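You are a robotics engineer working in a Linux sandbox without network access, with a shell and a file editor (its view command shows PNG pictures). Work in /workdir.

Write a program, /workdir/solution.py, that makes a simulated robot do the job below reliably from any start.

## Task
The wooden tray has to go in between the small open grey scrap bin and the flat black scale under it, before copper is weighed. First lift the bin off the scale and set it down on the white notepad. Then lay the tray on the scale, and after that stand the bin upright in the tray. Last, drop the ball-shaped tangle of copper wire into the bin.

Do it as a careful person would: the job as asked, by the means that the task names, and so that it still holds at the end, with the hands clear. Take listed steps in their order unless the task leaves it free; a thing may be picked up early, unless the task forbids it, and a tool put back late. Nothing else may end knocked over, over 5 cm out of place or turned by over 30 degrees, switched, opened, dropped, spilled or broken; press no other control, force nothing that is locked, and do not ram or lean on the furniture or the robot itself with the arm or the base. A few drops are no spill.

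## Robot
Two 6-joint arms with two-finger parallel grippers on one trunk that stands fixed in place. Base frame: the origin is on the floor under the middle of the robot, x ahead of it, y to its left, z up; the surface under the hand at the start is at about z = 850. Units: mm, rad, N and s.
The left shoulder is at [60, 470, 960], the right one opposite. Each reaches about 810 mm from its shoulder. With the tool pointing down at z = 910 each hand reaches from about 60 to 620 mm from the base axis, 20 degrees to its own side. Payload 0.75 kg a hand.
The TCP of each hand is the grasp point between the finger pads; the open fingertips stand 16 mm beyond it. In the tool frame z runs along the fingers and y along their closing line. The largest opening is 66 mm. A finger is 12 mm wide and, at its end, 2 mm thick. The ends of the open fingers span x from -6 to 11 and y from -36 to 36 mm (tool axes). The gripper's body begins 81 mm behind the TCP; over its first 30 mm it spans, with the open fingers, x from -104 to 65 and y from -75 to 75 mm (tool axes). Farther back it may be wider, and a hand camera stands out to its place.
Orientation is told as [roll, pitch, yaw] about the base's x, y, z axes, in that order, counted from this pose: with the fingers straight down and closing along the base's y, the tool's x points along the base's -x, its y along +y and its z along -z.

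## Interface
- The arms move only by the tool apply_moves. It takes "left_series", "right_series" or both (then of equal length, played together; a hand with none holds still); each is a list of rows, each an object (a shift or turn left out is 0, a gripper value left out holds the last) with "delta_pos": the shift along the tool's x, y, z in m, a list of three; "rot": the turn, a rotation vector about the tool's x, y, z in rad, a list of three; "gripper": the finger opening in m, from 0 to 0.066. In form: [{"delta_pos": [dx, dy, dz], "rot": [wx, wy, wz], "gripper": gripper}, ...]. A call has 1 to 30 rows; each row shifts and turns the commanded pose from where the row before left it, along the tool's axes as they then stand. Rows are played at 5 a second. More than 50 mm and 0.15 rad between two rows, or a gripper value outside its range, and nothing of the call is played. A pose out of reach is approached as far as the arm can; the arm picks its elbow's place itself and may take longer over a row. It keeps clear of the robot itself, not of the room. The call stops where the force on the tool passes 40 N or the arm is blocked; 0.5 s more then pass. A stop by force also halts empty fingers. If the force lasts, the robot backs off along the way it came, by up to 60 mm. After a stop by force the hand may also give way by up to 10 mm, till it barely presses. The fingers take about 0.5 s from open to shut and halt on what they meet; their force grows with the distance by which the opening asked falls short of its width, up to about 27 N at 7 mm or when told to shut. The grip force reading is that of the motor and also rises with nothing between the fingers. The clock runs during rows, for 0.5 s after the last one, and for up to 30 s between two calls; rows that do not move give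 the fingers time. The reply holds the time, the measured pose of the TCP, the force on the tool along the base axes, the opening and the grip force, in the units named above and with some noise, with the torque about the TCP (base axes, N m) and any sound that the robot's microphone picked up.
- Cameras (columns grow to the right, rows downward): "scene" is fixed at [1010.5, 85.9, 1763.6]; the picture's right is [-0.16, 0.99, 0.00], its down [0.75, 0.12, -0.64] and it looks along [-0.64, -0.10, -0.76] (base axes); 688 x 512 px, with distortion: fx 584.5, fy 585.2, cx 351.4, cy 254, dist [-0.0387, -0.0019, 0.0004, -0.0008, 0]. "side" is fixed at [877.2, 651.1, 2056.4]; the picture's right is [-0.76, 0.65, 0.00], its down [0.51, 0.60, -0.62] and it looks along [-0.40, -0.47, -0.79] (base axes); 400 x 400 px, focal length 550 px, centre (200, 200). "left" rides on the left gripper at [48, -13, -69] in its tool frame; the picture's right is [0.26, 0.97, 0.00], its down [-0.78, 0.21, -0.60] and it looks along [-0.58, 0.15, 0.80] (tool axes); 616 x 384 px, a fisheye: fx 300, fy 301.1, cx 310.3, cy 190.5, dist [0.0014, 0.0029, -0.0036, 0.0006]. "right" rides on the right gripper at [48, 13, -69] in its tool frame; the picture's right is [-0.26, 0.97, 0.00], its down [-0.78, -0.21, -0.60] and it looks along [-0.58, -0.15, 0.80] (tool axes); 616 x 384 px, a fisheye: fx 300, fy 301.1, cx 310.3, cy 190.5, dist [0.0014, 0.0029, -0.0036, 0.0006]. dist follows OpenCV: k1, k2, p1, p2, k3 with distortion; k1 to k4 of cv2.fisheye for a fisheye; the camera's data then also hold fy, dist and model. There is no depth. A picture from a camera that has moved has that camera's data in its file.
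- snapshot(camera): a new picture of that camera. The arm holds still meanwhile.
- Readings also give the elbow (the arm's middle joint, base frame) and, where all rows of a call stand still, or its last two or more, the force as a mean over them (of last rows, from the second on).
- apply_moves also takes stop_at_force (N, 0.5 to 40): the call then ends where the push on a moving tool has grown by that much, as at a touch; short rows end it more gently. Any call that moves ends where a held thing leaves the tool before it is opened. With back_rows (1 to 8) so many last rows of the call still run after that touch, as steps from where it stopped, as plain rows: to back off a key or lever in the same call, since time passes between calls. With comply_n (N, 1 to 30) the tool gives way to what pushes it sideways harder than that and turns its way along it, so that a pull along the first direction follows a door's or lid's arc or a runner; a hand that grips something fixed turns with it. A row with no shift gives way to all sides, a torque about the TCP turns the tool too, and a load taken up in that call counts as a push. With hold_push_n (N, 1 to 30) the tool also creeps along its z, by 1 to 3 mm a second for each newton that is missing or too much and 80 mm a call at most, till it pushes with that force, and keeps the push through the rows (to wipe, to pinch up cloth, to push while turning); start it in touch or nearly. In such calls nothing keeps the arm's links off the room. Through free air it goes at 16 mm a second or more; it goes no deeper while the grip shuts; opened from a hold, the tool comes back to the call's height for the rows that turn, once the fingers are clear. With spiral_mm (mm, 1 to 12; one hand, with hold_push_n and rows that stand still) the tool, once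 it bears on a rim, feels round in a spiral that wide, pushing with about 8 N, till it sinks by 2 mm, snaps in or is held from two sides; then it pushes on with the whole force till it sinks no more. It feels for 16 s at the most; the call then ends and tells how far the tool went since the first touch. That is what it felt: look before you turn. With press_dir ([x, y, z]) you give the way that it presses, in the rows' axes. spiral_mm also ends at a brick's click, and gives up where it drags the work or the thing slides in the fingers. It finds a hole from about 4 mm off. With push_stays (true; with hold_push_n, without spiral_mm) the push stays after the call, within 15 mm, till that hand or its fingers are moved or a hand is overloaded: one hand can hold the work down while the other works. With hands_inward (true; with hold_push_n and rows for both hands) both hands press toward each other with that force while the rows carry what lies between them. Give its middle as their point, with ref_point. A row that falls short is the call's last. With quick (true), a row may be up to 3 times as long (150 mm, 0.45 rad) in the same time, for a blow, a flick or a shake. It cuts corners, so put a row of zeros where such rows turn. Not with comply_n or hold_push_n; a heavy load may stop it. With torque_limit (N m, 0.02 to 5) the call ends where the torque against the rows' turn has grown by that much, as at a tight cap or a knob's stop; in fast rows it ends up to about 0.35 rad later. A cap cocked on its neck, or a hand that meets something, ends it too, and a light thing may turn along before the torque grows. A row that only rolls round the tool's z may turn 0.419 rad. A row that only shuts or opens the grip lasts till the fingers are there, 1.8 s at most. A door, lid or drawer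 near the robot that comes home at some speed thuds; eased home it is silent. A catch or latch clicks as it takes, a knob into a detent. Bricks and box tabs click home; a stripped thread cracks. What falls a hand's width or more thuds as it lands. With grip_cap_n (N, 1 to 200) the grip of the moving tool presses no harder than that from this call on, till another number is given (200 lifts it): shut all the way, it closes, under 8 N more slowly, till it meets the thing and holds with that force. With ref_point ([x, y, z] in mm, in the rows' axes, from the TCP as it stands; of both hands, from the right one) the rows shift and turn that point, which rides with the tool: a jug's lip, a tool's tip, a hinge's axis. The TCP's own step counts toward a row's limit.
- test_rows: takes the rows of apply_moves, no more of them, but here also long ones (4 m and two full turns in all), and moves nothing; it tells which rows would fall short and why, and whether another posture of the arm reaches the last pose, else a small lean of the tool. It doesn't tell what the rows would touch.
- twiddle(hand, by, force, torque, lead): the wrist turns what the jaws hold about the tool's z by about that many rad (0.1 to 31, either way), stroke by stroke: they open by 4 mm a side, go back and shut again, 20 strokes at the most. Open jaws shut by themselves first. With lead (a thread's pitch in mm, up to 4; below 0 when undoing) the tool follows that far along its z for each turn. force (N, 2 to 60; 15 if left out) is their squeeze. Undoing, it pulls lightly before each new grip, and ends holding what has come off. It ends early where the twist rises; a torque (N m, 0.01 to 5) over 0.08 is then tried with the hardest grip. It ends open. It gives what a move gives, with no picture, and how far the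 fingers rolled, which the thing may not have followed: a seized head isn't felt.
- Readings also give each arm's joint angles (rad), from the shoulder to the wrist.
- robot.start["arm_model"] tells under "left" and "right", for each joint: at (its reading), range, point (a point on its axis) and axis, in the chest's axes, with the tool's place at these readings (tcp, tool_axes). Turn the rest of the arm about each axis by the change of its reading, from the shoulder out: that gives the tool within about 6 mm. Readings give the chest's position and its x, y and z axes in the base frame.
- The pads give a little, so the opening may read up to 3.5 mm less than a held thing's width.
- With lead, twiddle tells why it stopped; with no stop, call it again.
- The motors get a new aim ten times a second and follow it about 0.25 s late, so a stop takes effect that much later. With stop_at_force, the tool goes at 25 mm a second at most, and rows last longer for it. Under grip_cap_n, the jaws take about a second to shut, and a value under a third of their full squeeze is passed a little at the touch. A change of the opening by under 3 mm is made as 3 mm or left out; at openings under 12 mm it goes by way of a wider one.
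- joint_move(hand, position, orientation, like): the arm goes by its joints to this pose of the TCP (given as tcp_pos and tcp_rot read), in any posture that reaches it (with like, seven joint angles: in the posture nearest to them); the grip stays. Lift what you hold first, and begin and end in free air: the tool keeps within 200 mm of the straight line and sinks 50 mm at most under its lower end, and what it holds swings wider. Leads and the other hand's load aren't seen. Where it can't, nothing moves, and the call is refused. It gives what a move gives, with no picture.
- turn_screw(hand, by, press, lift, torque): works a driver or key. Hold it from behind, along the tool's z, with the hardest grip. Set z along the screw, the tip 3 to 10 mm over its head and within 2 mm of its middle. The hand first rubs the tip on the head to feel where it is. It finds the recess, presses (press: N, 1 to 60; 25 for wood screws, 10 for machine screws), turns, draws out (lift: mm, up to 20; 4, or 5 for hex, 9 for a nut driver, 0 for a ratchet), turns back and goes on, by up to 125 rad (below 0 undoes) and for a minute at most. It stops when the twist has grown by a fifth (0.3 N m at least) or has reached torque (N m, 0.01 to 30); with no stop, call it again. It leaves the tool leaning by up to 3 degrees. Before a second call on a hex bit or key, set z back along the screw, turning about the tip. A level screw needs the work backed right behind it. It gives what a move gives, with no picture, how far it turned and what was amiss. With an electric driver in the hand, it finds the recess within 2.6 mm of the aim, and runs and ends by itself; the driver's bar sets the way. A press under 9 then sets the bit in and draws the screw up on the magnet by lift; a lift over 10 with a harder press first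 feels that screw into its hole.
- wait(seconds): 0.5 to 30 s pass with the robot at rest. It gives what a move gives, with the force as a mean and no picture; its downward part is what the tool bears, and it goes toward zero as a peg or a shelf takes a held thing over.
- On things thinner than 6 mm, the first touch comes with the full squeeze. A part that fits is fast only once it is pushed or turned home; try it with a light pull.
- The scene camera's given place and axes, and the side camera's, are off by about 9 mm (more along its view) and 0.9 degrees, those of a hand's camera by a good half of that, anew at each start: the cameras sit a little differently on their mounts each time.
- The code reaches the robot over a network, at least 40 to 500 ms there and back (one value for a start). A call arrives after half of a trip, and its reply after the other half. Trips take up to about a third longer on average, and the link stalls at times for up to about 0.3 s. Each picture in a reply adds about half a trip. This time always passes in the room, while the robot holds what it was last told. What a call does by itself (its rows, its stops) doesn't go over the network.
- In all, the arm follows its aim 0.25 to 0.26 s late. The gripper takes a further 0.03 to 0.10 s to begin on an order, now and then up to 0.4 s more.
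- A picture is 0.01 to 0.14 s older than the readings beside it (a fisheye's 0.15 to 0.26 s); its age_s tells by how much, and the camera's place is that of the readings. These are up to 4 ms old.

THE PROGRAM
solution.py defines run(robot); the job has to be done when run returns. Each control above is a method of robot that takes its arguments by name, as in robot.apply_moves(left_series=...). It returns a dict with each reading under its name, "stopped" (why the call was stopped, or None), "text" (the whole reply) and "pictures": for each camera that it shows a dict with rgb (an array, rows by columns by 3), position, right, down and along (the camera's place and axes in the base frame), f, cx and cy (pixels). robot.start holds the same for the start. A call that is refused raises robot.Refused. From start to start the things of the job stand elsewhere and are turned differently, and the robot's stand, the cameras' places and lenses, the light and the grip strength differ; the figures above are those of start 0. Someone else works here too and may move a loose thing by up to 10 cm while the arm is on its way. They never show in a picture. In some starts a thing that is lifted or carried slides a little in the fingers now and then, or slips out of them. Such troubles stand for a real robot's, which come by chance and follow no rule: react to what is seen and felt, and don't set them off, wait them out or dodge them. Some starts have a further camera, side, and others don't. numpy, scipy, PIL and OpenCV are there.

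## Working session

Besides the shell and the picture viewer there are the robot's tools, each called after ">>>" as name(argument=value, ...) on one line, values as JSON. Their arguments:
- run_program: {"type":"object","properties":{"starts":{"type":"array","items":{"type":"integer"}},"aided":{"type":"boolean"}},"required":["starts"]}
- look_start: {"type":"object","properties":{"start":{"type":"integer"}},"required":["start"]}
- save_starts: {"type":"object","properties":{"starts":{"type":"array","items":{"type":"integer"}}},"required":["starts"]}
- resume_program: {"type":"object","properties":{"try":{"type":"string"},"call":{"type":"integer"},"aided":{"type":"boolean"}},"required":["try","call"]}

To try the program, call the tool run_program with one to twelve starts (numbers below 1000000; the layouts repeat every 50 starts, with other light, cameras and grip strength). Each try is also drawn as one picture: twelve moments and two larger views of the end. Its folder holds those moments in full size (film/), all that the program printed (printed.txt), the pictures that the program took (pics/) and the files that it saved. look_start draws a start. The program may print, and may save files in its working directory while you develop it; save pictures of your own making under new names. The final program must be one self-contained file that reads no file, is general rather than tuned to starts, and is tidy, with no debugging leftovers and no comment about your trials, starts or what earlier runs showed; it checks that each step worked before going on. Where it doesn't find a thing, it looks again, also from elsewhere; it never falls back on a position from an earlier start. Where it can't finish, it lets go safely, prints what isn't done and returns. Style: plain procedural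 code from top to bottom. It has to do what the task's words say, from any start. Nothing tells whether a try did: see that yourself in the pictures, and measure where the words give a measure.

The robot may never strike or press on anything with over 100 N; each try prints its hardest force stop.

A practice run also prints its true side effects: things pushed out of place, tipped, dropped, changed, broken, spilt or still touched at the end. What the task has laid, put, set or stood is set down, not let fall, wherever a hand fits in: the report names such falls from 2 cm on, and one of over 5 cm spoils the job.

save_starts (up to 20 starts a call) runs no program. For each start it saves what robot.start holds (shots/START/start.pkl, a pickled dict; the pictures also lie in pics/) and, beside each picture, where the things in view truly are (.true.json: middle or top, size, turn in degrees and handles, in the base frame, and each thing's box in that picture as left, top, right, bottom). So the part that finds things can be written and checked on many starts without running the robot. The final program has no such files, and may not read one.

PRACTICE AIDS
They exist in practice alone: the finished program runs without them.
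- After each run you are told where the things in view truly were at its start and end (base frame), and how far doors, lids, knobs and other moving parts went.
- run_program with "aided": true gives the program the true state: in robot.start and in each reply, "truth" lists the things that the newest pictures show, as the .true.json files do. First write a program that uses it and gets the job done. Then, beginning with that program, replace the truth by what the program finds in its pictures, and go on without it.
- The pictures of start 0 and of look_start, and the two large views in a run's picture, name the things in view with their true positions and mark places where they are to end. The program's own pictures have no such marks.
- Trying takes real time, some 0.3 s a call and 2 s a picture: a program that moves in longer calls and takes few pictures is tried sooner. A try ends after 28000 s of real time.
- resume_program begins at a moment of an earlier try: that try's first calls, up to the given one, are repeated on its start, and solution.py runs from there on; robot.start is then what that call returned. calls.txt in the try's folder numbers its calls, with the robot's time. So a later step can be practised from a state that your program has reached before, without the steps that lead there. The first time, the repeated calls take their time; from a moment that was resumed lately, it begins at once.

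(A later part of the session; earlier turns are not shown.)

```bash
cd /workdir; ls; ls dev; wc -l dev/*.py; cat dev/see.py
```

```text
dev
pics
runs
shots
solution.py
start0
__pycache__
a.jpg
act.py
act_v1.py
b.jpg
cache
cal.pkl
cams.pkl
carton.py
col.py
common.py
dbg.py
dims.py
dims2.py
fing.py
fing2.py
hand.pkl
hand.py
held.pkl
herr.pkl
inject.py
jf.py
jf2.py
jf3.py
jf4.py
job.py
job_v1.py
job_v2.py
lay.py
m0.jpg
m1.jpg
m2.jpg
m3.jpg
main_stub.py
mono_stub.py
mot.py
mounts.pkl
mounts2.pkl
see.py
show.py
stub.py
sumlog.py
t1.py
t10.py
t11.py
t12.py
t13.py
t14.py
t15.py
t16.py
t17.py
t18.py
t19.py
t2.py
t20.py
t21.py
t3.py
t4.py
t5.py
t6.py
t7.py
t8.py
t9.py
tst.py
tw.py
v1.py
vis0.py
wadx.py
wplan.py
   315 dev/act.py
   226 dev/act_v1.py
    30 dev/carton.py
    28 dev/col.py
    33 dev/common.py
    70 dev/dbg.py
    32 dev/dims.py
    51 dev/dims2.py
    22 dev/fing.py
    63 dev/fing2.py
    22 dev/hand.py
    17 dev/inject.py
    16 dev/jf.py
    24 dev/jf2.py
    23 dev/jf3.py
    27 dev/jf4.py
   514 dev/job.py
   410 dev/job_v1.py
   475 dev/job_v2.py
     5 dev/lay.py
     4 dev/main_stub.py
     5 dev/mono_stub.py
    58 dev/mot.py
   390 dev/see.py
    20 dev/show.py
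    12 dev/stub.py
    20 dev/sumlog.py
    10 dev/t1.py
    18 dev/t10.py
    18 dev/t11.py
    18 dev/t12.py
    22 dev/t13.py
    13 dev/t14.py
    16 dev/t15.py
    18 dev/t16.py
    34 dev/t17.py
    22 dev/t18.py
    12 dev/t19.py
    15 dev/t2.py
    24 dev/t20.py
    23 dev/t21.py
    22 dev/t3.py
     8 dev/t4.py
    20 dev/t5.py
     5 dev/t6.py
     7 dev/t7.py
    34 dev/t8.py
    25 dev/t9.py
    36 dev/tst.py
    16 dev/tw.py
    13 dev/v1.py
   113 dev/vis0.py
    60 dev/wadx.py
    34 dev/wplan.py
  3568 total
from itertools import product

import cv2
import numpy as np
from numpy.linalg import inv, norm
from scipy.ndimage import gaussian_filter1d
from scipy.spatial.transform import Rotation

# Lengths are in mm and angles in rad. A pose is a 4 x 4 matrix in the base frame.
TABLE = 850.0
DEG = np.pi / 180
UP = np.array([0.0, 0.0, 1.0])
HANDS = ("left", "right")


# ---------------------------------------------------------------- geometry

def turn(vector):
    return Rotation.from_rotvec(vector).as_matrix()


def angles(matrix):
    return Rotation.from_matrix(matrix[:3, :3]).as_rotvec()


def pose(matrix, place):
    result = np.eye(4)
    result[:3, :3], result[:3, 3] = matrix[:3, :3], place
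    return result


def level(place, yaw):
    return pose(turn(yaw * UP), place)


def shifted(frame, by):
    return pose(frame, frame[:3, 3] + by)


def twisted(frame, twist, pivot):
    """The frame turned about the pivot by twist[3:] and shifted by twist[:3]."""
    spin = turn(twist[3:])
    return pose(spin @ frame[:3, :3], spin @ (frame[:3, 3] - pivot) + pivot + twist[:3])


def placed(frame, points):
    return np.asarray(points, float) @ frame[:3, :3].T + frame[:3, 3]


def yaw_of(frame):
    return np.arctan2(frame[1, 0], frame[0, 0])


def tilt_of(frame):
    return np.arccos(min(frame[2, 2], 1.0))


def wrap(angle, period=2 * np.pi):
    return (angle + period / 2) % period - period / 2


# ---------------------------------------------------------------- shapes
# Each thing's frame lies in the middle of its underside, with x along its length.

def corners(half_x, half_y, z):
    return np.array([[half_x, half_y, z], [-half_x, half_y, z], [-half_x, -half_y, z], [half_x, -half_y, z]], float)


def sides(ring, trim=4):
    return [(ring[i], ring[(i + 1) % 4], trim) for i in range(4)]


def walls(upper, lower):
    return [(upper[i], upper[(i + 1) % 4], lower[(i + 1) % 4], lower[i]) for i in range(4)]


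def patch(half_x, half_y, z):
    return [[x, y, z] for x in np.linspace(-half_x, half_x, 5) for y in np.linspace(-half_y, half_y, 4)]


def shape(edges, faces=(), spots=(), step=12):
    """Points along the edges with their directions, the faces as triangles, and spots of plain colour."""
    points, ways = [], []
    for start, end, trim in edges:
        length = norm(np.subtract(end, start))
        way = np.subtract(end, start) / length
        count = max(1, round((length - 2 * trim) / step))
        for along in trim + (np.arange(count) + 0.5) * (length - 2 * trim) / count:
            points.append(start + along * way)
            ways.append(way)
    quads = np.array(faces, float).reshape(-1, 4, 3)
    return {"points": np.array(points), "ways": np.array(ways), "spots": np.array(spots, float),
            "faces": np.concatenate([quads[:, [0, 1, 2]], quads[:, [0, 2, 3]]])}


def bin_shape(a=117.1, b=72.0, a0=113.8, b0=71.2, hf=70, po=62.9, l0=36.4, l1=61, lw=52.8, lx=118.2, fx=114, z0=1.6):
    rim, foot = corners(a, b, 125), corners(a0, b0, z0)
    lip = np.array([[fx, -po, hf], [fx, po, hf]])
    posts = np.array([[a, -po, 125], [a, po, 125]])
    label = np.array([[lx, -lw, l0], [lx, lw, l0], [lx, lw, l1], [lx, -lw, l1]])
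    edges = sides(rim, 8)[:3] + sides(foot, 8) + sides(label, 2) + [(rim[i], foot[i], 6) for i in range(4)]
    edges += [(lip[0], lip[1], 4), (lip[0], posts[0], 4), (lip[1], posts[1], 4)]
    faces = walls(rim, foot)[:3] + [foot, (foot[3], foot[0], lip[1], lip[0]),
                                    (foot[3], lip[0], posts[0], rim[3]), (foot[0], lip[1], posts[1], rim[0])]
    return shape(edges, faces, patch(90, 62, 5) + patch(90, 62, 110))


def tray_shape(a=130, b=100, w=10.2, fl=8.4):
    rim, foot, inner, floor = corners(a, b, 30), corners(a, b, 0), corners(a - w, b - w, 30), corners(a - w, b - w, fl)
    return shape(sides(rim) + sides(foot) + sides(inner) + sides(floor),
                 walls(rim, foot) + walls(rim, inner) + walls(inner, floor) + [floor], patch(120, 90, 20))


def pad_shape(a=105.4, b=74.7, h=6.8, s=83.9):
    top = corners(a, b, h)
    return shape(sides(top) + [([s, -b, h], [s, b, h], 4)], [top], np.add(patch(85, 66, h), [-11, 0, 0]))


def scale_shape(a=109.3, b=84, h=12):
    top = corners(a, b, h)
    return shape(sides(top, 20), [top], patch(100, 78, h))


def finger_shape():
    edges = []
    for side in (1, -1):
        outer, tip, front, back, root = np.array([[15.9, 49.3, -20], [8.5, 33.9, 15.9], [8.5, 32.8, 15.9],
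                                                  [-1.3, 32.7, 15.9], [-23, 38.7, -45]]) * [1, side, 1]
        edges += [(outer, tip, 2), (front, back, 2), (back, root, 4)]
    return shape(edges, step=3)


SHAPES = {"bin": bin_shape(), "tray": tray_shape(), "pad": pad_shape(), "scale": scale_shape(),
          "wad": shape([], [], patch(32, 18, 36)), "fingers": finger_shape()}
# Half length, half width and height.
SIZES = {"bin": (119, 75, 125), "tray": (130, 100, 30), "pad": (106, 75, 8), "scale": (110, 85, 18), "wad": (49, 31, 72)}
WAD = np.array([49.6, 30.3, 36.7])  # half sizes of the rounded lump
POWER = [1.56, 36.2]
# Mean and spread of brightness, red over green and green over blue (logarithms, less the table's).
COLOURS = {"bin": ((-0.18, -0.06, -0.09), (0.25, 0.03, 0.035)), "tray": ((-0.25, 0.16, 0.2), (0.35, 0.045, 0.06)),
           "pad": ((0.52, -0.06, -0.08), (0.16, 0.07, 0.08)), "scale": ((-1.0, -0.04, -0.08), (0.35, 0.05, 0.06)),
           "wad": ((-0.6, 0.57, 0.39), (0.5, 0.2, 0.17))}


def box(name, margin=0):
    half_x, half_y, height = np.add(SIZES[name], margin)
    return np.vstack([corners(half_x, half_y, 0), corners(half_x, half_y, height)])


def wad_extreme(normals):
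    """The points of the wad's skin (about its middle) that have these outward normals."""
    q = POWER[0]
    scaled = normals * WAD
    return WAD * np.sign(scaled) * (np.abs(scaled) / norm(scaled, q, axis=-1, keepdims=True)) ** (q - 1)


def wad_outline(eye):
    """Points and directions of the wad's outline as seen from the eye, in the wad's frame."""
    eye = eye - POWER[1] * UP
    toward = eye / norm(eye)
    first = np.cross(toward, [0.36, 0.48, 0.8])
    first /= norm(first)
    around = np.linspace(0, 2 * np.pi, 48, endpoint=False)[:, None]
    outward = np.cos(around) * first + np.sin(around) * np.cross(toward, first)
    normals = outward
    for _ in range(4):
        sine = np.minimum((wad_extreme(normals) * normals).sum(1, keepdims=True) / norm(eye), 0.95)
        normals = outward * np.sqrt(1 - sine ** 2) + toward * sine
    return wad_extreme(normals) + POWER[1] * UP, np.cross(toward, outward)


# ---------------------------------------------------------------- pictures

def project(view, camera, points):
    """Pixels of points in a picture taken from the given camera pose."""
    x, y, z = np.moveaxis((points - camera[:3, 3]) @ camera[:3, :3], -1, 0)
    k = view.get("dist", np.zeros(5))
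    if view.get("model") == "fisheye":
        radius = np.hypot(x, y) + 1e-9
        angle = np.arctan2(radius, z)
        gain = angle * np.polyval([k[3], k[2], k[1], k[0], 1], angle ** 2) / radius
        u, v = x * gain, y * gain
    else:
        x, y = x / z, y / z
        square = x * x + y * y
        gain = 1 + square * (k[0] + square * (k[1] + square * k[4])) + 2 * k[2] * y + 2 * k[3] * x
        u, v = x * gain + k[3] * square, y * gain + k[2] * square
    return np.stack([view["f"] * u + view["cx"], view.get("fy", view["f"]) * v + view["cy"]], -1)


def sample(image, pixels):
    flat = pixels.reshape(len(pixels), -1, 2).astype(np.float32)
    values = cv2.remap(image, flat, None, cv2.INTER_LINEAR, borderMode=cv2.BORDER_REPLICATE)
    return values.reshape(pixels.shape[:-1] + image.shape[2:])


def inside(view, pixels, margin=4):
    return ((pixels > margin) & (pixels < np.array(view["rgb"].shape[1::-1]) - 1 - margin)).all(-1)


def make_view(name, picture, balls):
    """A picture with its camera's told pose, the balls that stand for the robot in it and its edge layers."""
    axes = Rotation.from_matrix(np.column_stack([picture["right"], picture["down"], picture["along"]]))
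    log = np.log(picture["rgb"].astype(np.float32) + 20)
    redness = log[..., 0] - log[..., 1]
    copper = cv2.morphologyEx(np.clip(redness, 0.15, 0.45), cv2.MORPH_CLOSE, np.ones((5, 5)))
    return dict(picture, name=name, told=pose(axes.as_matrix(), picture["position"]), balls=balls,
                log=log, copper=np.dstack([copper] * 3))


def hidden(eye, points, faces, balls):
    """Which points have a triangle or a ball (x, y, z, radius) between them and the eye."""
    rays = points - eye
    length = norm(rays, axis=1, keepdims=True)
    rays = rays / length
    one, two, back = faces[:, 1] - faces[:, 0], faces[:, 2] - faces[:, 0], eye - faces[:, 0]
    normals = np.cross(one, two)
    slant = -rays @ normals.T + 1e-9
    depth = (back * normals).sum(1) / slant
    u, v = -rays @ np.cross(back, two).T / slant, -rays @ np.cross(one, back).T / slant
    behind_face = (u >= 0) & (v >= 0) & (u + v <= 1) & (depth > 0) & (depth < length - 2)
    depth = rays @ (balls[:, :3] - eye).T
    behind_ball = (norm(balls[:, :3] - eye, axis=1) ** 2 - depth ** 2 < balls[:, 3] ** 2) & (depth > 0) & (depth < length)
    return behind_face.any(1) | behind_ball.any(1)


def outline(view, poses, name):
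    """The points of a thing's edges that the view shows, and the edges' directions there."""
    camera, frame = poses[view["name"]], poses[name]
    points, ways = SHAPES[name]["points"], SHAPES[name]["ways"]
    balls = view["balls"]
    if name == "wad":
        points, ways = wad_outline(placed(inv(frame), camera[:3, 3]))
    elif "wad" in poses:
        balls = np.vstack([balls, np.append(placed(poses["wad"], POWER[1] * UP), 42)])
    points, ways = placed(frame, points), ways @ frame[:3, :3].T
    faces = np.concatenate([placed(poses[other], SHAPES[other]["faces"]) for other in poses if other in SHAPES])
    shown = inside(view, project(view, camera, points)) & ((points - camera[:3, 3]) @ camera[:3, 2] > 5)
    shown &= ~hidden(camera[:3, 3], points, faces, balls)
    return points[shown], ways[shown]


def measure(view, camera, layer, points, ways, reach):
    """Look across each edge for steps in the picture.

    Returns how a shift of each point moves it across its edge, and the offsets and strengths of the
    best steps. The unit is a pixel, or more where a pixel is finer than the shapes are known.
    """
    pixels = project(view, camera, points)
    slopes = np.stack([project(view, camera, points + axis) - pixels for axis in np.eye(3)], 1)
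    along = np.einsum("ni,nij->nj", ways, slopes)
    size = norm(along, axis=1, keepdims=True)
    along = along / size
    across = along[:, ::-1] * [-1, 1]
    slopes = np.einsum("nij,nj->ni", slopes, across)
    unit = np.hypot(1, 0.5 * norm(slopes, axis=1, keepdims=True))
    offsets = np.arange(-reach - 1, reach + 1.1, 0.5)
    comb = (pixels[:, None, None] + offsets[:, None, None] * (across * unit)[:, None, None]
            + np.linspace(-1, 1, 5)[:, None] * (along * np.clip(5 * size, 1, 5))[:, None, None])
    rise = norm(gaussian_filter1d(sample(view[layer], comb).mean(2), 1.0, axis=1, order=1), axis=2)
    before, here, after = rise[:, :-2], rise[:, 1:-1], rise[:, 2:]
    places = offsets[1:-1] + 0.25 * (before - after) / np.minimum(before - 2 * here + after, -1e-6)
    strength = np.where((here > before) & (here >= after), here ** 2 / (here ** 2 + 0.025 ** 2), 0)
    best = np.argsort(-here * (strength > 0), axis=1)[:, :3 + reach // 4]
    return slopes / unit, np.take_along_axis(places, best, 1), np.take_along_axis(strength, best, 1)


def fit(views, poses, names, free, reach=12, tries=60):
    """Adjust poses till the named things' edges lie on steps in the pictures.

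    free gives a pivot and the six spreads (shift, turn) for each thing or camera that may move.
    Returns the new poses and, for each named thing, how well each of its visible points matches (0 to 1).
    """
    poses, first = dict(poses), dict(poses)
    spread = np.concatenate([np.maximum(spreads, 1e-6) for _, spreads in free.values()])
    state, chance = np.zeros(len(spread)), np.random.default_rng(0)
    searches = [(reach, tries, np.geomspace(reach / 3, end, 8)) for end in (2, 1)]
    for reach, tries, widths in searches + [(6, 1, (2, 1.5, 1)), (4, 1, (1, 1, 0.8))]:
        rows, places, strengths, owners = [], [], [], []
        for view in views:
            for name in names:
                points, ways = outline(view, poses, name)
                if len(points) < 4:
                    continue
                slopes, place, strength = measure(view, poses[view["name"]], "copper" if name == "wad" else "log",
                                                  points, ways, reach)
                rows.append(np.hstack([np.hstack([slopes, np.cross(points - pivot, slopes)])
                                       * ((key == name) - (key == view["name"])) for key, (pivot, _) in free.items()]))
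                places.append(place)
                strengths.append(strength)
                owners += [name] * len(points)
        if not rows:
            return first, dict.fromkeys(names, np.zeros(0))
        rows, strengths = np.vstack(rows) * spread, np.vstack(strengths)
        places = np.vstack(places) + (rows @ state)[:, None]
        products = (rows[:, :, None] * rows[:, None, :]).reshape(len(rows), -1)
        guesses = state + chance.normal(size=(tries, len(state))) * np.linspace(0, 1.3, tries)[:, None]
        for width in widths:
            pull = strengths * np.exp(-0.5 * ((places - (guesses @ rows.T)[..., None]) / width) ** 2)
            match, target = pull.max(2), places[np.arange(len(rows)), pull.argmax(2)]
            normal = (match @ products).reshape(tries, len(state), -1) + np.eye(len(state)) * width ** 2
            guesses = np.linalg.solve(normal, ((match * target) @ rows)[..., None])[..., 0]
        best = np.argmax(match.sum(1) - 1.5 * (guesses ** 2).sum(1))
        state = guesses[best]
        for (key, (pivot, _)), twist in zip(free.items(), (state * spread).reshape(-1, 6)):
            poses[key] = twisted(first[key], twist, pivot)
    owners = np.array(owners)
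    return poses, {name: match[best][owners == name] for name in names}


def spreads(xy, z, tilt, yaw):
    return np.array([xy, xy, z, tilt * DEG, tilt * DEG, yaw * DEG])


def tones(view, camera):
    """Brightness, red over green and green over blue of each pixel, with the table as the grey card."""
    values = np.log(cv2.GaussianBlur(view["rgb"].astype(np.float32), (0, 0), 1) + 20)
    values = values @ np.float32([[1 / 3, 1, 0], [1 / 3, -1, 1], [1 / 3, 0, -1]])
    pixels = project(view, camera, np.mgrid[330:720:10, -550:500:10, TABLE:TABLE + 1].reshape(3, -1).T)
    return values - np.median(sample(values, pixels[inside(view, pixels)]), axis=0)


def likeness(view, camera, name):
    """How much each pixel has the thing's colour, from 0 to 1."""
    mean, spread = np.float32(COLOURS[name])
    return np.exp(-0.5 * (((tones(view, camera) - mean) / spread) ** 2).sum(2))


def clutter_map(view, poses):
    """How many pixels each pixel lies from anything coloured that is no thing of the job."""
    camera = poses[view["name"]]
    coloured = np.uint8(norm(tones(view, camera)[..., 1:], axis=2) > 0.13)
    for name in {"tray", "pad", "wad"} & set(poses):
        rim = cv2.convexHull(np.int32(project(view, camera, placed(poses[name], box(name, 6)))))
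        cv2.fillConvexPoly(coloured, rim, 0)
    coloured = cv2.morphologyEx(coloured, cv2.MORPH_OPEN, np.ones((5, 5)))
    return cv2.distanceTransform(1 - coloured, cv2.DIST_L2, 3) - cv2.distanceTransform(coloured, cv2.DIST_L2, 3)


def candidates(view, camera, name, height, near, radius):
    """The likeliest upright poses of a thing at this height, by its colour and the run of its edges."""
    colour = likeness(view, camera, name)
    smooth = cv2.GaussianBlur(view["copper" if name == "wad" else "log"], (0, 0), 1.2)
    dy, dx = np.gradient(smooth, axis=(0, 1))
    runs = np.dstack([(dx * dx - dy * dy).sum(2), 2 * (dx * dy).sum(2)]) / ((dx * dx + dy * dy).sum(2) + 0.002)[..., None]
    runs = 2 * cv2.GaussianBlur(runs, (0, 0), 2)
    grid = np.mgrid[-radius:radius:8, -radius:radius:8, height:height + 1].reshape(3, -1).T + [near[0], near[1], 0]
    grid = grid[(grid[:, 0] > 220) & (grid[:, 0] < 850)]
    spots = project(view, camera, grid[:, None] + SHAPES[name]["spots"] * [0.5, 0.5, 1])
    share = (sample(colour, spots) * inside(view, spots)).mean(1)
    grid = grid[np.argsort(-share)[:min(1200, 1 + (share > 0.12).sum())]]
    bare, found = dict(view, balls=np.zeros((0, 4))), []
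    for yaw in np.arange(0, 360 if name in ("bin", "pad") else 180, 7.5) * DEG:
        frame = level(grid[0], yaw)
        points, ways = (part[::2] for part in outline(bare, {view["name"]: camera, name: frame}, name))
        if not len(points):
            continue
        dx, dy = (project(view, camera, points + ways) - project(view, camera, points)).T
        wanted = np.stack([dy * dy - dx * dx, -2 * dx * dy], 1) / (dx * dx + dy * dy)[:, None]
        moves = (grid - grid[0])[:, None]
        score = (sample(runs, project(view, camera, points + moves)) * wanted).sum(2).mean(1)
        score += sample(colour, project(view, camera, placed(frame, SHAPES[name]["spots"]) + moves)).mean(1)
        found.append((score.max(), level(grid[score.argmax()], yaw)))
    return [frame for _, frame in sorted(found, key=lambda entry: -entry[0])[:4]]


def evidence(match):
    """How much more the edges match than they would by chance."""
    return (match - 0.42).sum()


def find(views, poses, name, height, slack=0):
    """Search for a thing that stands at this height, give or take slack: near its last place first, then all over the table.

    Returns its pose, or None, and the evidence for it.
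    """
    best, most, options, areas = None, 5, [], [((480, 0), 640)]
    if name in poses:
        options = [poses[name], level([*poses[name][:2, 3], height], yaw_of(poses[name]))]
        areas.insert(0, (poses[name][:2, 3], 200))
    for area in areas:
        enough = False
        for frame in options + [frame for view in views for frame in candidates(view, poses[view["name"]], name, height, *area)]:
            free = {name: (frame[:3, 3], spreads(8, slack, slack / 3, 4))}
            fitted, match = fit(views, dict(poses, **{name: frame}), [name], free, 12 + slack // 2, 20 + 10 * slack)
            if evidence(match[name]) > most:
                best, most, enough = fitted[name], evidence(match[name]) + 1, match[name].mean() > 0.65
        if enough:
            break
    return best, most
```

```bash
cd /workdir; cat dev/act.py
```

```text
from see import *


class Trouble(Exception):
    """A step did not work; the text says what was noticed."""


# ---------------------------------------------------------------- arms
# The job is a dict: the robot and its last reply, and for each hand
# how the hand lies off its readings (error) and how its camera sits (mount); then the poses of the
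# things and fixed cameras, and the hand's pose in the frame of each thing that is held (grips).

DOWN = np.diag([-1.0, 1.0, -1.0])
WRIST = np.array([0.0, 0.0, -200.0])  # in the tool's frame
SOFTNESS = np.array([0.0073, 0.0042])  # of shoulder and elbow, rad per N m
SINKING = np.array([-1.8, -1.7])  # their friction on the way down, N m
JOINT_OFFSETS = np.array([0.7, 0.5, 0, 0.5, 2.3, 1.5, 2.3]) * DEG  # by how much their readings are usually off
HAND_FOR = {"bin": "right", "tray": "left", "wad": "left"}
WEIGHTS = {"bin": 2.2, "tray": 2.4, "wad": 1.0}  # N, as the joints feel them


def reading(job, hand):
    return pose(Rotation.from_euler("xyz", job["reply"][hand + "_tcp_rot"]).as_matrix() @ DOWN, job["reply"][hand + "_tcp_pos"])


def corrected(job, hand, told):
    error = job["error"][hand]
    return pose(error[:3, :3] @ told[:3, :3], told[:3, 3] + error[:3, 3])


def as_told(job, hand, true):
    error = job["error"][hand]
    return pose(error[:3, :3].T @ true[:3, :3], true[:3, 3] - error[:3, 3])


def hand_pose(job, hand):
    return corrected(job, hand, reading(job, hand))


def error_sources(job, hand):
    """How a usual offset of each joint, and of the table as it is seen, shifts and turns the hand in its present posture."""
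    start, tcp = job["robot"].start, reading(job, hand)[:3, 3]
    arm, link, columns = start["arm_model"][hand], pose(np.transpose(start["chest axes"]), start["chest position"]), []
    for at, point, axis, angle in zip(arm["at"], np.array(arm["point"]), np.array(arm["axis"]), job["reply"][hand + "_joint angles"]):
        way = link[:3, :3] @ axis
        columns.append(np.append(np.cross(way, tcp - placed(link, point)), way))
        link = link @ twisted(np.eye(4), np.append([0, 0, 0], (angle - at) * axis), point)
    return np.hstack([np.transpose(columns) * JOINT_OFFSETS, np.diag(spreads(6, 2, 0, 0.5))])


def predict_error(job, hand):
    """Carry the error that was seen last over to the present posture, by the offsets that explain all sightings best."""
    if job["sightings"][hand]:
        sources, errors = (np.array(part) for part in zip(*job["sightings"][hand]))
        noise = spreads(2, 2, 0.7, 0.7)
        rows = np.vstack(sources / noise[:, None])
        offsets = np.linalg.solve(rows.T @ rows + np.eye(rows.shape[1]), rows.T @ (errors / noise).ravel())
        error = errors[-1] + (error_sources(job, hand) - sources[-1]) @ offsets
        job["error"][hand] = pose(turn(error[3:]), error[:3])


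def tool(place, yaw=0.0, lean=0.0):
    """Fingers down, facing the way of yaw and leaning so that the tips reach that way."""
    return pose(turn(yaw * UP) @ turn([0, -lean, 0]) @ DOWN, place)


def heading(frame):
    """The way that a tool faces."""
    return np.arctan2(-frame[0, 1], frame[1, 1])


def apart(one, other):
    """Distance and angle between two poses."""
    return norm(one[:3, 3] - other[:3, 3]), norm(angles(one[:3, :3].T @ other[:3, :3]))


def nearer_end(frame, other):
    """The frame, or the frame turned end for end, whichever points more as the other does."""
    return frame if frame[:3, 0] @ other[:3, 0] > 0 else frame @ level([0, 0, 0], np.pi)


def between(start, end, share):
    spin = turn(share * angles(end[:3, :3] @ start[:3, :3].T))
    return pose(spin @ start[:3, :3], start[:3, 3] + share * (end[:3, 3] - start[:3, 3]))


def strain(job, hand, goal):
    """How much a pose asks of the arm's length or of its wrist: 0 in easy reach, about 100 at the limit."""
    goal = as_told(job, hand, goal)
    wrist = goal[:3, 3] - 200 * goal[:3, 2] - job["shoulder"][hand]
    length, out = norm(wrist), norm(wrist[:2])
    rise = np.arctan2(wrist[2], out) - np.arccos(np.clip((length ** 2 - 3636) / (600 * length), -1, 1))
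    forearm = np.append(wrist[:2] / out * np.cos(rise), np.sin(rise))
    bend = np.arccos(forearm @ goal[:3, 2])
    twist = abs(wrap(heading(goal) - np.arctan2(wrist[1], wrist[0])))
    stoop = rise - np.arctan2(goal[2, 2], goal[:2, 2] @ wrist[:2] / out)
    return max(0, 0.5 * (length - 530), 3 * (length - 572), 500 * (bend - 2.0), 150 * (twist - 2.1), 100 * (0.2 - stoop))


def send(job, hand, rows):
    job["reply"] = job["robot"].apply_moves(**{hand + "_series": rows})
    predict_error(job, hand)
    if job["reply"]["stopped"]:
        raise Trouble("the %s arm %s" % (hand, job["reply"]["stopped"]))


def play(job, hand, way):
    """Shift the command as from the first of these poses through the others."""
    rows = [inv(before) @ after for before, after in zip(way, way[1:])]
    send(job, hand, [{"delta_pos": (row[:3, 3] / 1000).tolist(), "rot": angles(row).tolist()} for row in rows])


def joints(job, hand):
    """The common axis of shoulder and elbow, their places, their levers on the hand (m) and the torques that they feel (N m)."""
    now, pivots = reading(job, hand), np.array([job["shoulder"][hand], job["reply"][hand + "_elbow"]])
    arms = placed(now, WRIST) - pivots
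    axis = np.cross(UP, arms[0]) / norm(arms[0, :2])
    return axis, pivots, norm((now[:3, 3] - pivots)[:, :2], axis=1) / 1000, np.cross(axis, arms) @ job["reply"][hand + "_force"] / 1000


def pressure(job, hand):
    """With how many N a sinking hand presses on what is under it."""
    _, _, levers, torques = joints(job, hand)
    return (SINKING[0] - torques[0]) / levers[0]


def step(job, hand, goal, speed=20):
    """One straight move toward the goal. It begins by taking up the play that friction leaves in shoulder and elbow."""
    now, goal = reading(job, hand), as_told(job, hand, goal)
    distance, angle = apart(now, goal)
    count = int(min(29, 1 + max(distance, 250 * angle) // speed))
    way = [between(now, goal, i / count) for i in range(count + 1)]
    axis, pivots, levers, torques = joints(job, hand)
    turns = np.linalg.lstsq(np.cross(axis, placed(now, WRIST) - pivots).T, placed(goal - now, WRIST), rcond=None)[0]
    load = sum(WEIGHTS[name] for name in job["grips"] if HAND_FOR[name] == hand)
    limits = load * levers + np.where(turns > 0, SINKING, [1.3 + 3.8 * levers[0], 2.1])
    spare = SOFTNESS * (np.sign(turns) * (torques - limits) - 0.4)
    for pivot, extra in zip(pivots[::-1], (np.sign(turns) * np.clip(spare, 0, np.minimum(12 * np.abs(turns), [0.045, 0.02])))[::-1]):
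        way = [twisted(frame, np.append([0, 0, 0], extra * axis), pivot) for frame in way]
    play(job, hand, [now] + way)


def move(job, hand, goal, within=5.0, stride=60, speed=15):
    """Go straight to the goal in strides, then make up for the lag till the hand is within so many mm."""
    start = hand_pose(job, hand)
    distance, angle = apart(start, goal)
    count = int(1 + max(distance, 180 * angle) // stride)
    for i in range(1, count):
        step(job, hand, between(start, goal, i / count), speed)
    spare = 40 + distance / count
    for _ in range(8):
        distance, angle = apart(hand_pose(job, hand), goal)
        if max(distance, 130 * angle) < within or spare < 0:
            break
        step(job, hand, goal, speed)
        spare -= distance
    if apart(hand_pose(job, hand), goal)[0] > within + 25:
        raise Trouble("the %s hand does not get to its place" % hand)


def travel(job, hand, goal, height=TABLE + 125):
    """Go to the goal through free air, at this height or higher."""
    now = hand_pose(job, hand)
    if apart(now, goal)[0] > 40:
        for way in (now, goal):
            move(job, hand, pose(way, [*way[:2, 3], max(height, way[2, 3])]), 15, 120, 30)
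    move(job, hand, goal, 8)


def park(job, hand):
    """Take the hand to where its camera overlooks its half of the table and it hides nothing."""
    travel(job, hand, tool([290, 310 if hand == "left" else -310, TABLE + 280], 0, 8 * DEG))


def lower(job, hand, goal, least=-14, most=3.5):
    """Sink toward the goal till something bears most N, or to least mm over it. Returns the height over it."""
    height, lag = (hand_pose(job, hand) - goal)[2, 3], 0
    while height > least + 2 and lag < (1 if pressure(job, hand) > most else 30):
        drop = np.clip(height - 4, 4, 12)
        step(job, hand, shifted(goal, (height - drop) * UP), 4)
        before, height = height, (hand_pose(job, hand) - goal)[2, 3]
        lag = lag + drop - (before - height) if before - height < drop / 2 else 0
    relief = 1000 * SOFTNESS[0] * pressure(job, hand) * joints(job, hand)[2][0] ** 2
    if relief > 2:
        play(job, hand, [reading(job, hand), shifted(reading(job, hand), min(relief, 20) * UP)])
    return height


def fingers(job, hand, opening):
    """Open or shut the fingers. Returns the opening that they reach."""
    send(job, hand, [{"gripper": min(opening, 66) / 1000}, {}, {}, {}])
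    return job["reply"][hand + "_grip_width"]


# ---------------------------------------------------------------- looking

HEIGHTS = {"bin": TABLE + 18, "tray": TABLE, "pad": TABLE, "wad": TABLE}


def along_sight(camera, frame, height):
    """The level pose at this height that the camera sees in the same direction as the frame."""
    ray = (frame - camera)[:3, 3]
    return level(camera[:3, 3] + ray * (height - camera[2, 3]) / ray[2], yaw_of(frame))


def finger_balls(job, hand):
    half = job["reply"][hand + "_grip_width"] / 2
    balls = np.array([[x, side * (half + y), z, radius] for side in (1, -1) for x, y, z, radius in
                      ((3, 3, 11, 8), (2, 6, 0, 11), (0, 11, -13, 15), (0, 16, -28, 19), (0, 22, -45, 24))])
    return np.column_stack([placed(hand_pose(job, hand), balls[:, :3]), balls[:, 3]])


def arm_balls(job, hand):
    body = placed(hand_pose(job, hand), [[0, 0, -200], [0, 0, -150], [0, 45, -95], [0, -45, -95], [-65, 0, -105], [25, 0, -100]])
    elbow = job["reply"][hand + "_elbow"]
    middles = np.vstack([body, np.linspace(body[0], elbow, 7), np.linspace(elbow, job["shoulder"][hand], 7)])
    return np.vstack([finger_balls(job, hand), np.column_stack([middles, np.full(len(middles), 46)])])


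def snap(job, *cameras):
    job["reply"] = job["robot"].wait(seconds=0.5)
    return [make_view(name, job["robot"].snapshot(camera=name)["pictures"][name],
                      finger_balls(job, name) if name in HANDS else np.vstack([arm_balls(job, hand) for hand in HANDS]))
            for name in cameras]


def calibrate_fixed(job):
    """Find the things, and from their known sizes and the level table how the fixed cameras really sit."""
    views = snap(job, *job["fixed"])
    poses = {view["name"]: view["told"] for view in views}
    names = list(HEIGHTS)
    for attempt in range(5):
        eye = poses["scene"][:3, 3]
        for name, height in HEIGHTS.items():
            frame, _ = find(views[:1], poses, name, height, 3 if attempt else 10)
            if frame is not None:
                poses[name] = along_sight(poses["scene"], frame, height)
        seen = [name for name in names if name in poses]
        free = {name: (poses[name][:3, 3], spreads(25, 0, 0, 2)) for name in seen}
        poses, match = fit(views[:1], poses, seen, dict(free, scene=(eye, spreads(7, 7, 0.6, 0.6))), 9, 1)
        if attempt and all(evidence(part) > 0.25 * len(part) for part in match.values()):
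            break
    if len(seen) < 2:
        raise Trouble("the things of the job are not in sight")
    if len(views) > 1:
        poses, _ = fit(views[1:], poses, seen, {"side": (poses["side"][:3, 3], spreads(15, 10, 1, 1))}, 28, 200)
        free.update({name: (poses[name][:3, 3], spreads(7, 7, 0.6, 0.6)) for name in job["fixed"]})
        poses, _ = fit(views, poses, seen, free, 6, 1)
    job["poses"] = poses


def calibrate_mount(job, view):
    """Find how a hand's camera sits from the open fingers in its picture. Returns whether they were found."""
    hand = view["name"]
    told = job["told mount"][hand]
    poses, match = fit([dict(view, balls=np.zeros((0, 4)))], {hand: told, "fingers": np.eye(4)}, ["fingers"],
                       {hand: (told[:3, 3], spreads(5, 5, 0.35, 0.35))}, 40, 200)
    job["mount"][hand] = poses[hand]
    return evidence(match["fingers"]) > 0.45 * len(SHAPES["fingers"]["points"])


def locate_hand(job, view, spread):
    """Find how the hand lies off its readings from the things in its picture. Returns whether enough was seen."""
    hand, poses = view["name"], job["poses"]
    told = view["told"] @ inv(job["told mount"][hand])
    guess = corrected(job, hand, told)
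    names = [name for name in poses if name in SHAPES]
    poses, match = fit([view], dict(poses, **{hand: guess @ job["mount"][hand]}), names, {hand: (guess[:3, 3], spread)}, 44, 200)
    if evidence(np.concatenate(list(match.values()))) < 6:
        return False
    true = poses[hand] @ inv(job["mount"][hand])
    error = np.append((true - told)[:3, 3], angles(true[:3, :3] @ told[:3, :3].T))
    job["sightings"][hand].append((error_sources(job, hand), error))
    predict_error(job, hand)
    return True


def calibrate_hand(job, hand):
    fingers(job, hand, 66)
    for shift in ([0, 0, 0], [40, 0, -30], [-40, 0, -60]):
        move(job, hand, shifted(hand_pose(job, hand), shift))
        view, = snap(job, hand)
        if calibrate_mount(job, view) and locate_hand(job, view, spreads(10, 4, 2.5, 3)):
            return
    raise Trouble("the %s hand's camera does not show its fingers and the things" % hand)


def support(job, name, frame):
    """The height of the top that lies under the middle of a thing."""
    poses = job["poses"]
    if "scale" not in poses:
        return HEIGHTS[name]
    for other, top in (("tray", 8), ("scale", 18), ("pad", 8)):
        if name in HAND_FOR and other != name and other not in job["grips"]:
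            if (np.abs(placed(inv(poses[other]), frame[:3, 3])[:2]) < SIZES[other][:2]).all():
                return poses[other][2, 3] + top
    return TABLE


def update(job, views, name):
    """Search for a thing in these views and note its pose: flat on what is under it, unless the pictures speak against that.

    Returns whether it was seen.
    """
    poses = job["poses"]
    before = poses.get(name)
    frame, score = find(views, poses, name, support(job, name, before), 15 if name in ("bin", "tray") else 0)
    if frame is None:
        return False
    flat = along_sight(poses[views[0]["name"]], frame, support(job, name, frame))
    fitted, match = fit(views, dict(poses, **{name: flat}), [name], {name: (flat[:3, 3], spreads(6, 0, 0, 3))}, 10, 20)
    if evidence(match[name]) > 0.8 * score - 2:
        frame = fitted[name]
    poses[name] = frame if before is None else nearer_end(frame, before)
    return True
```

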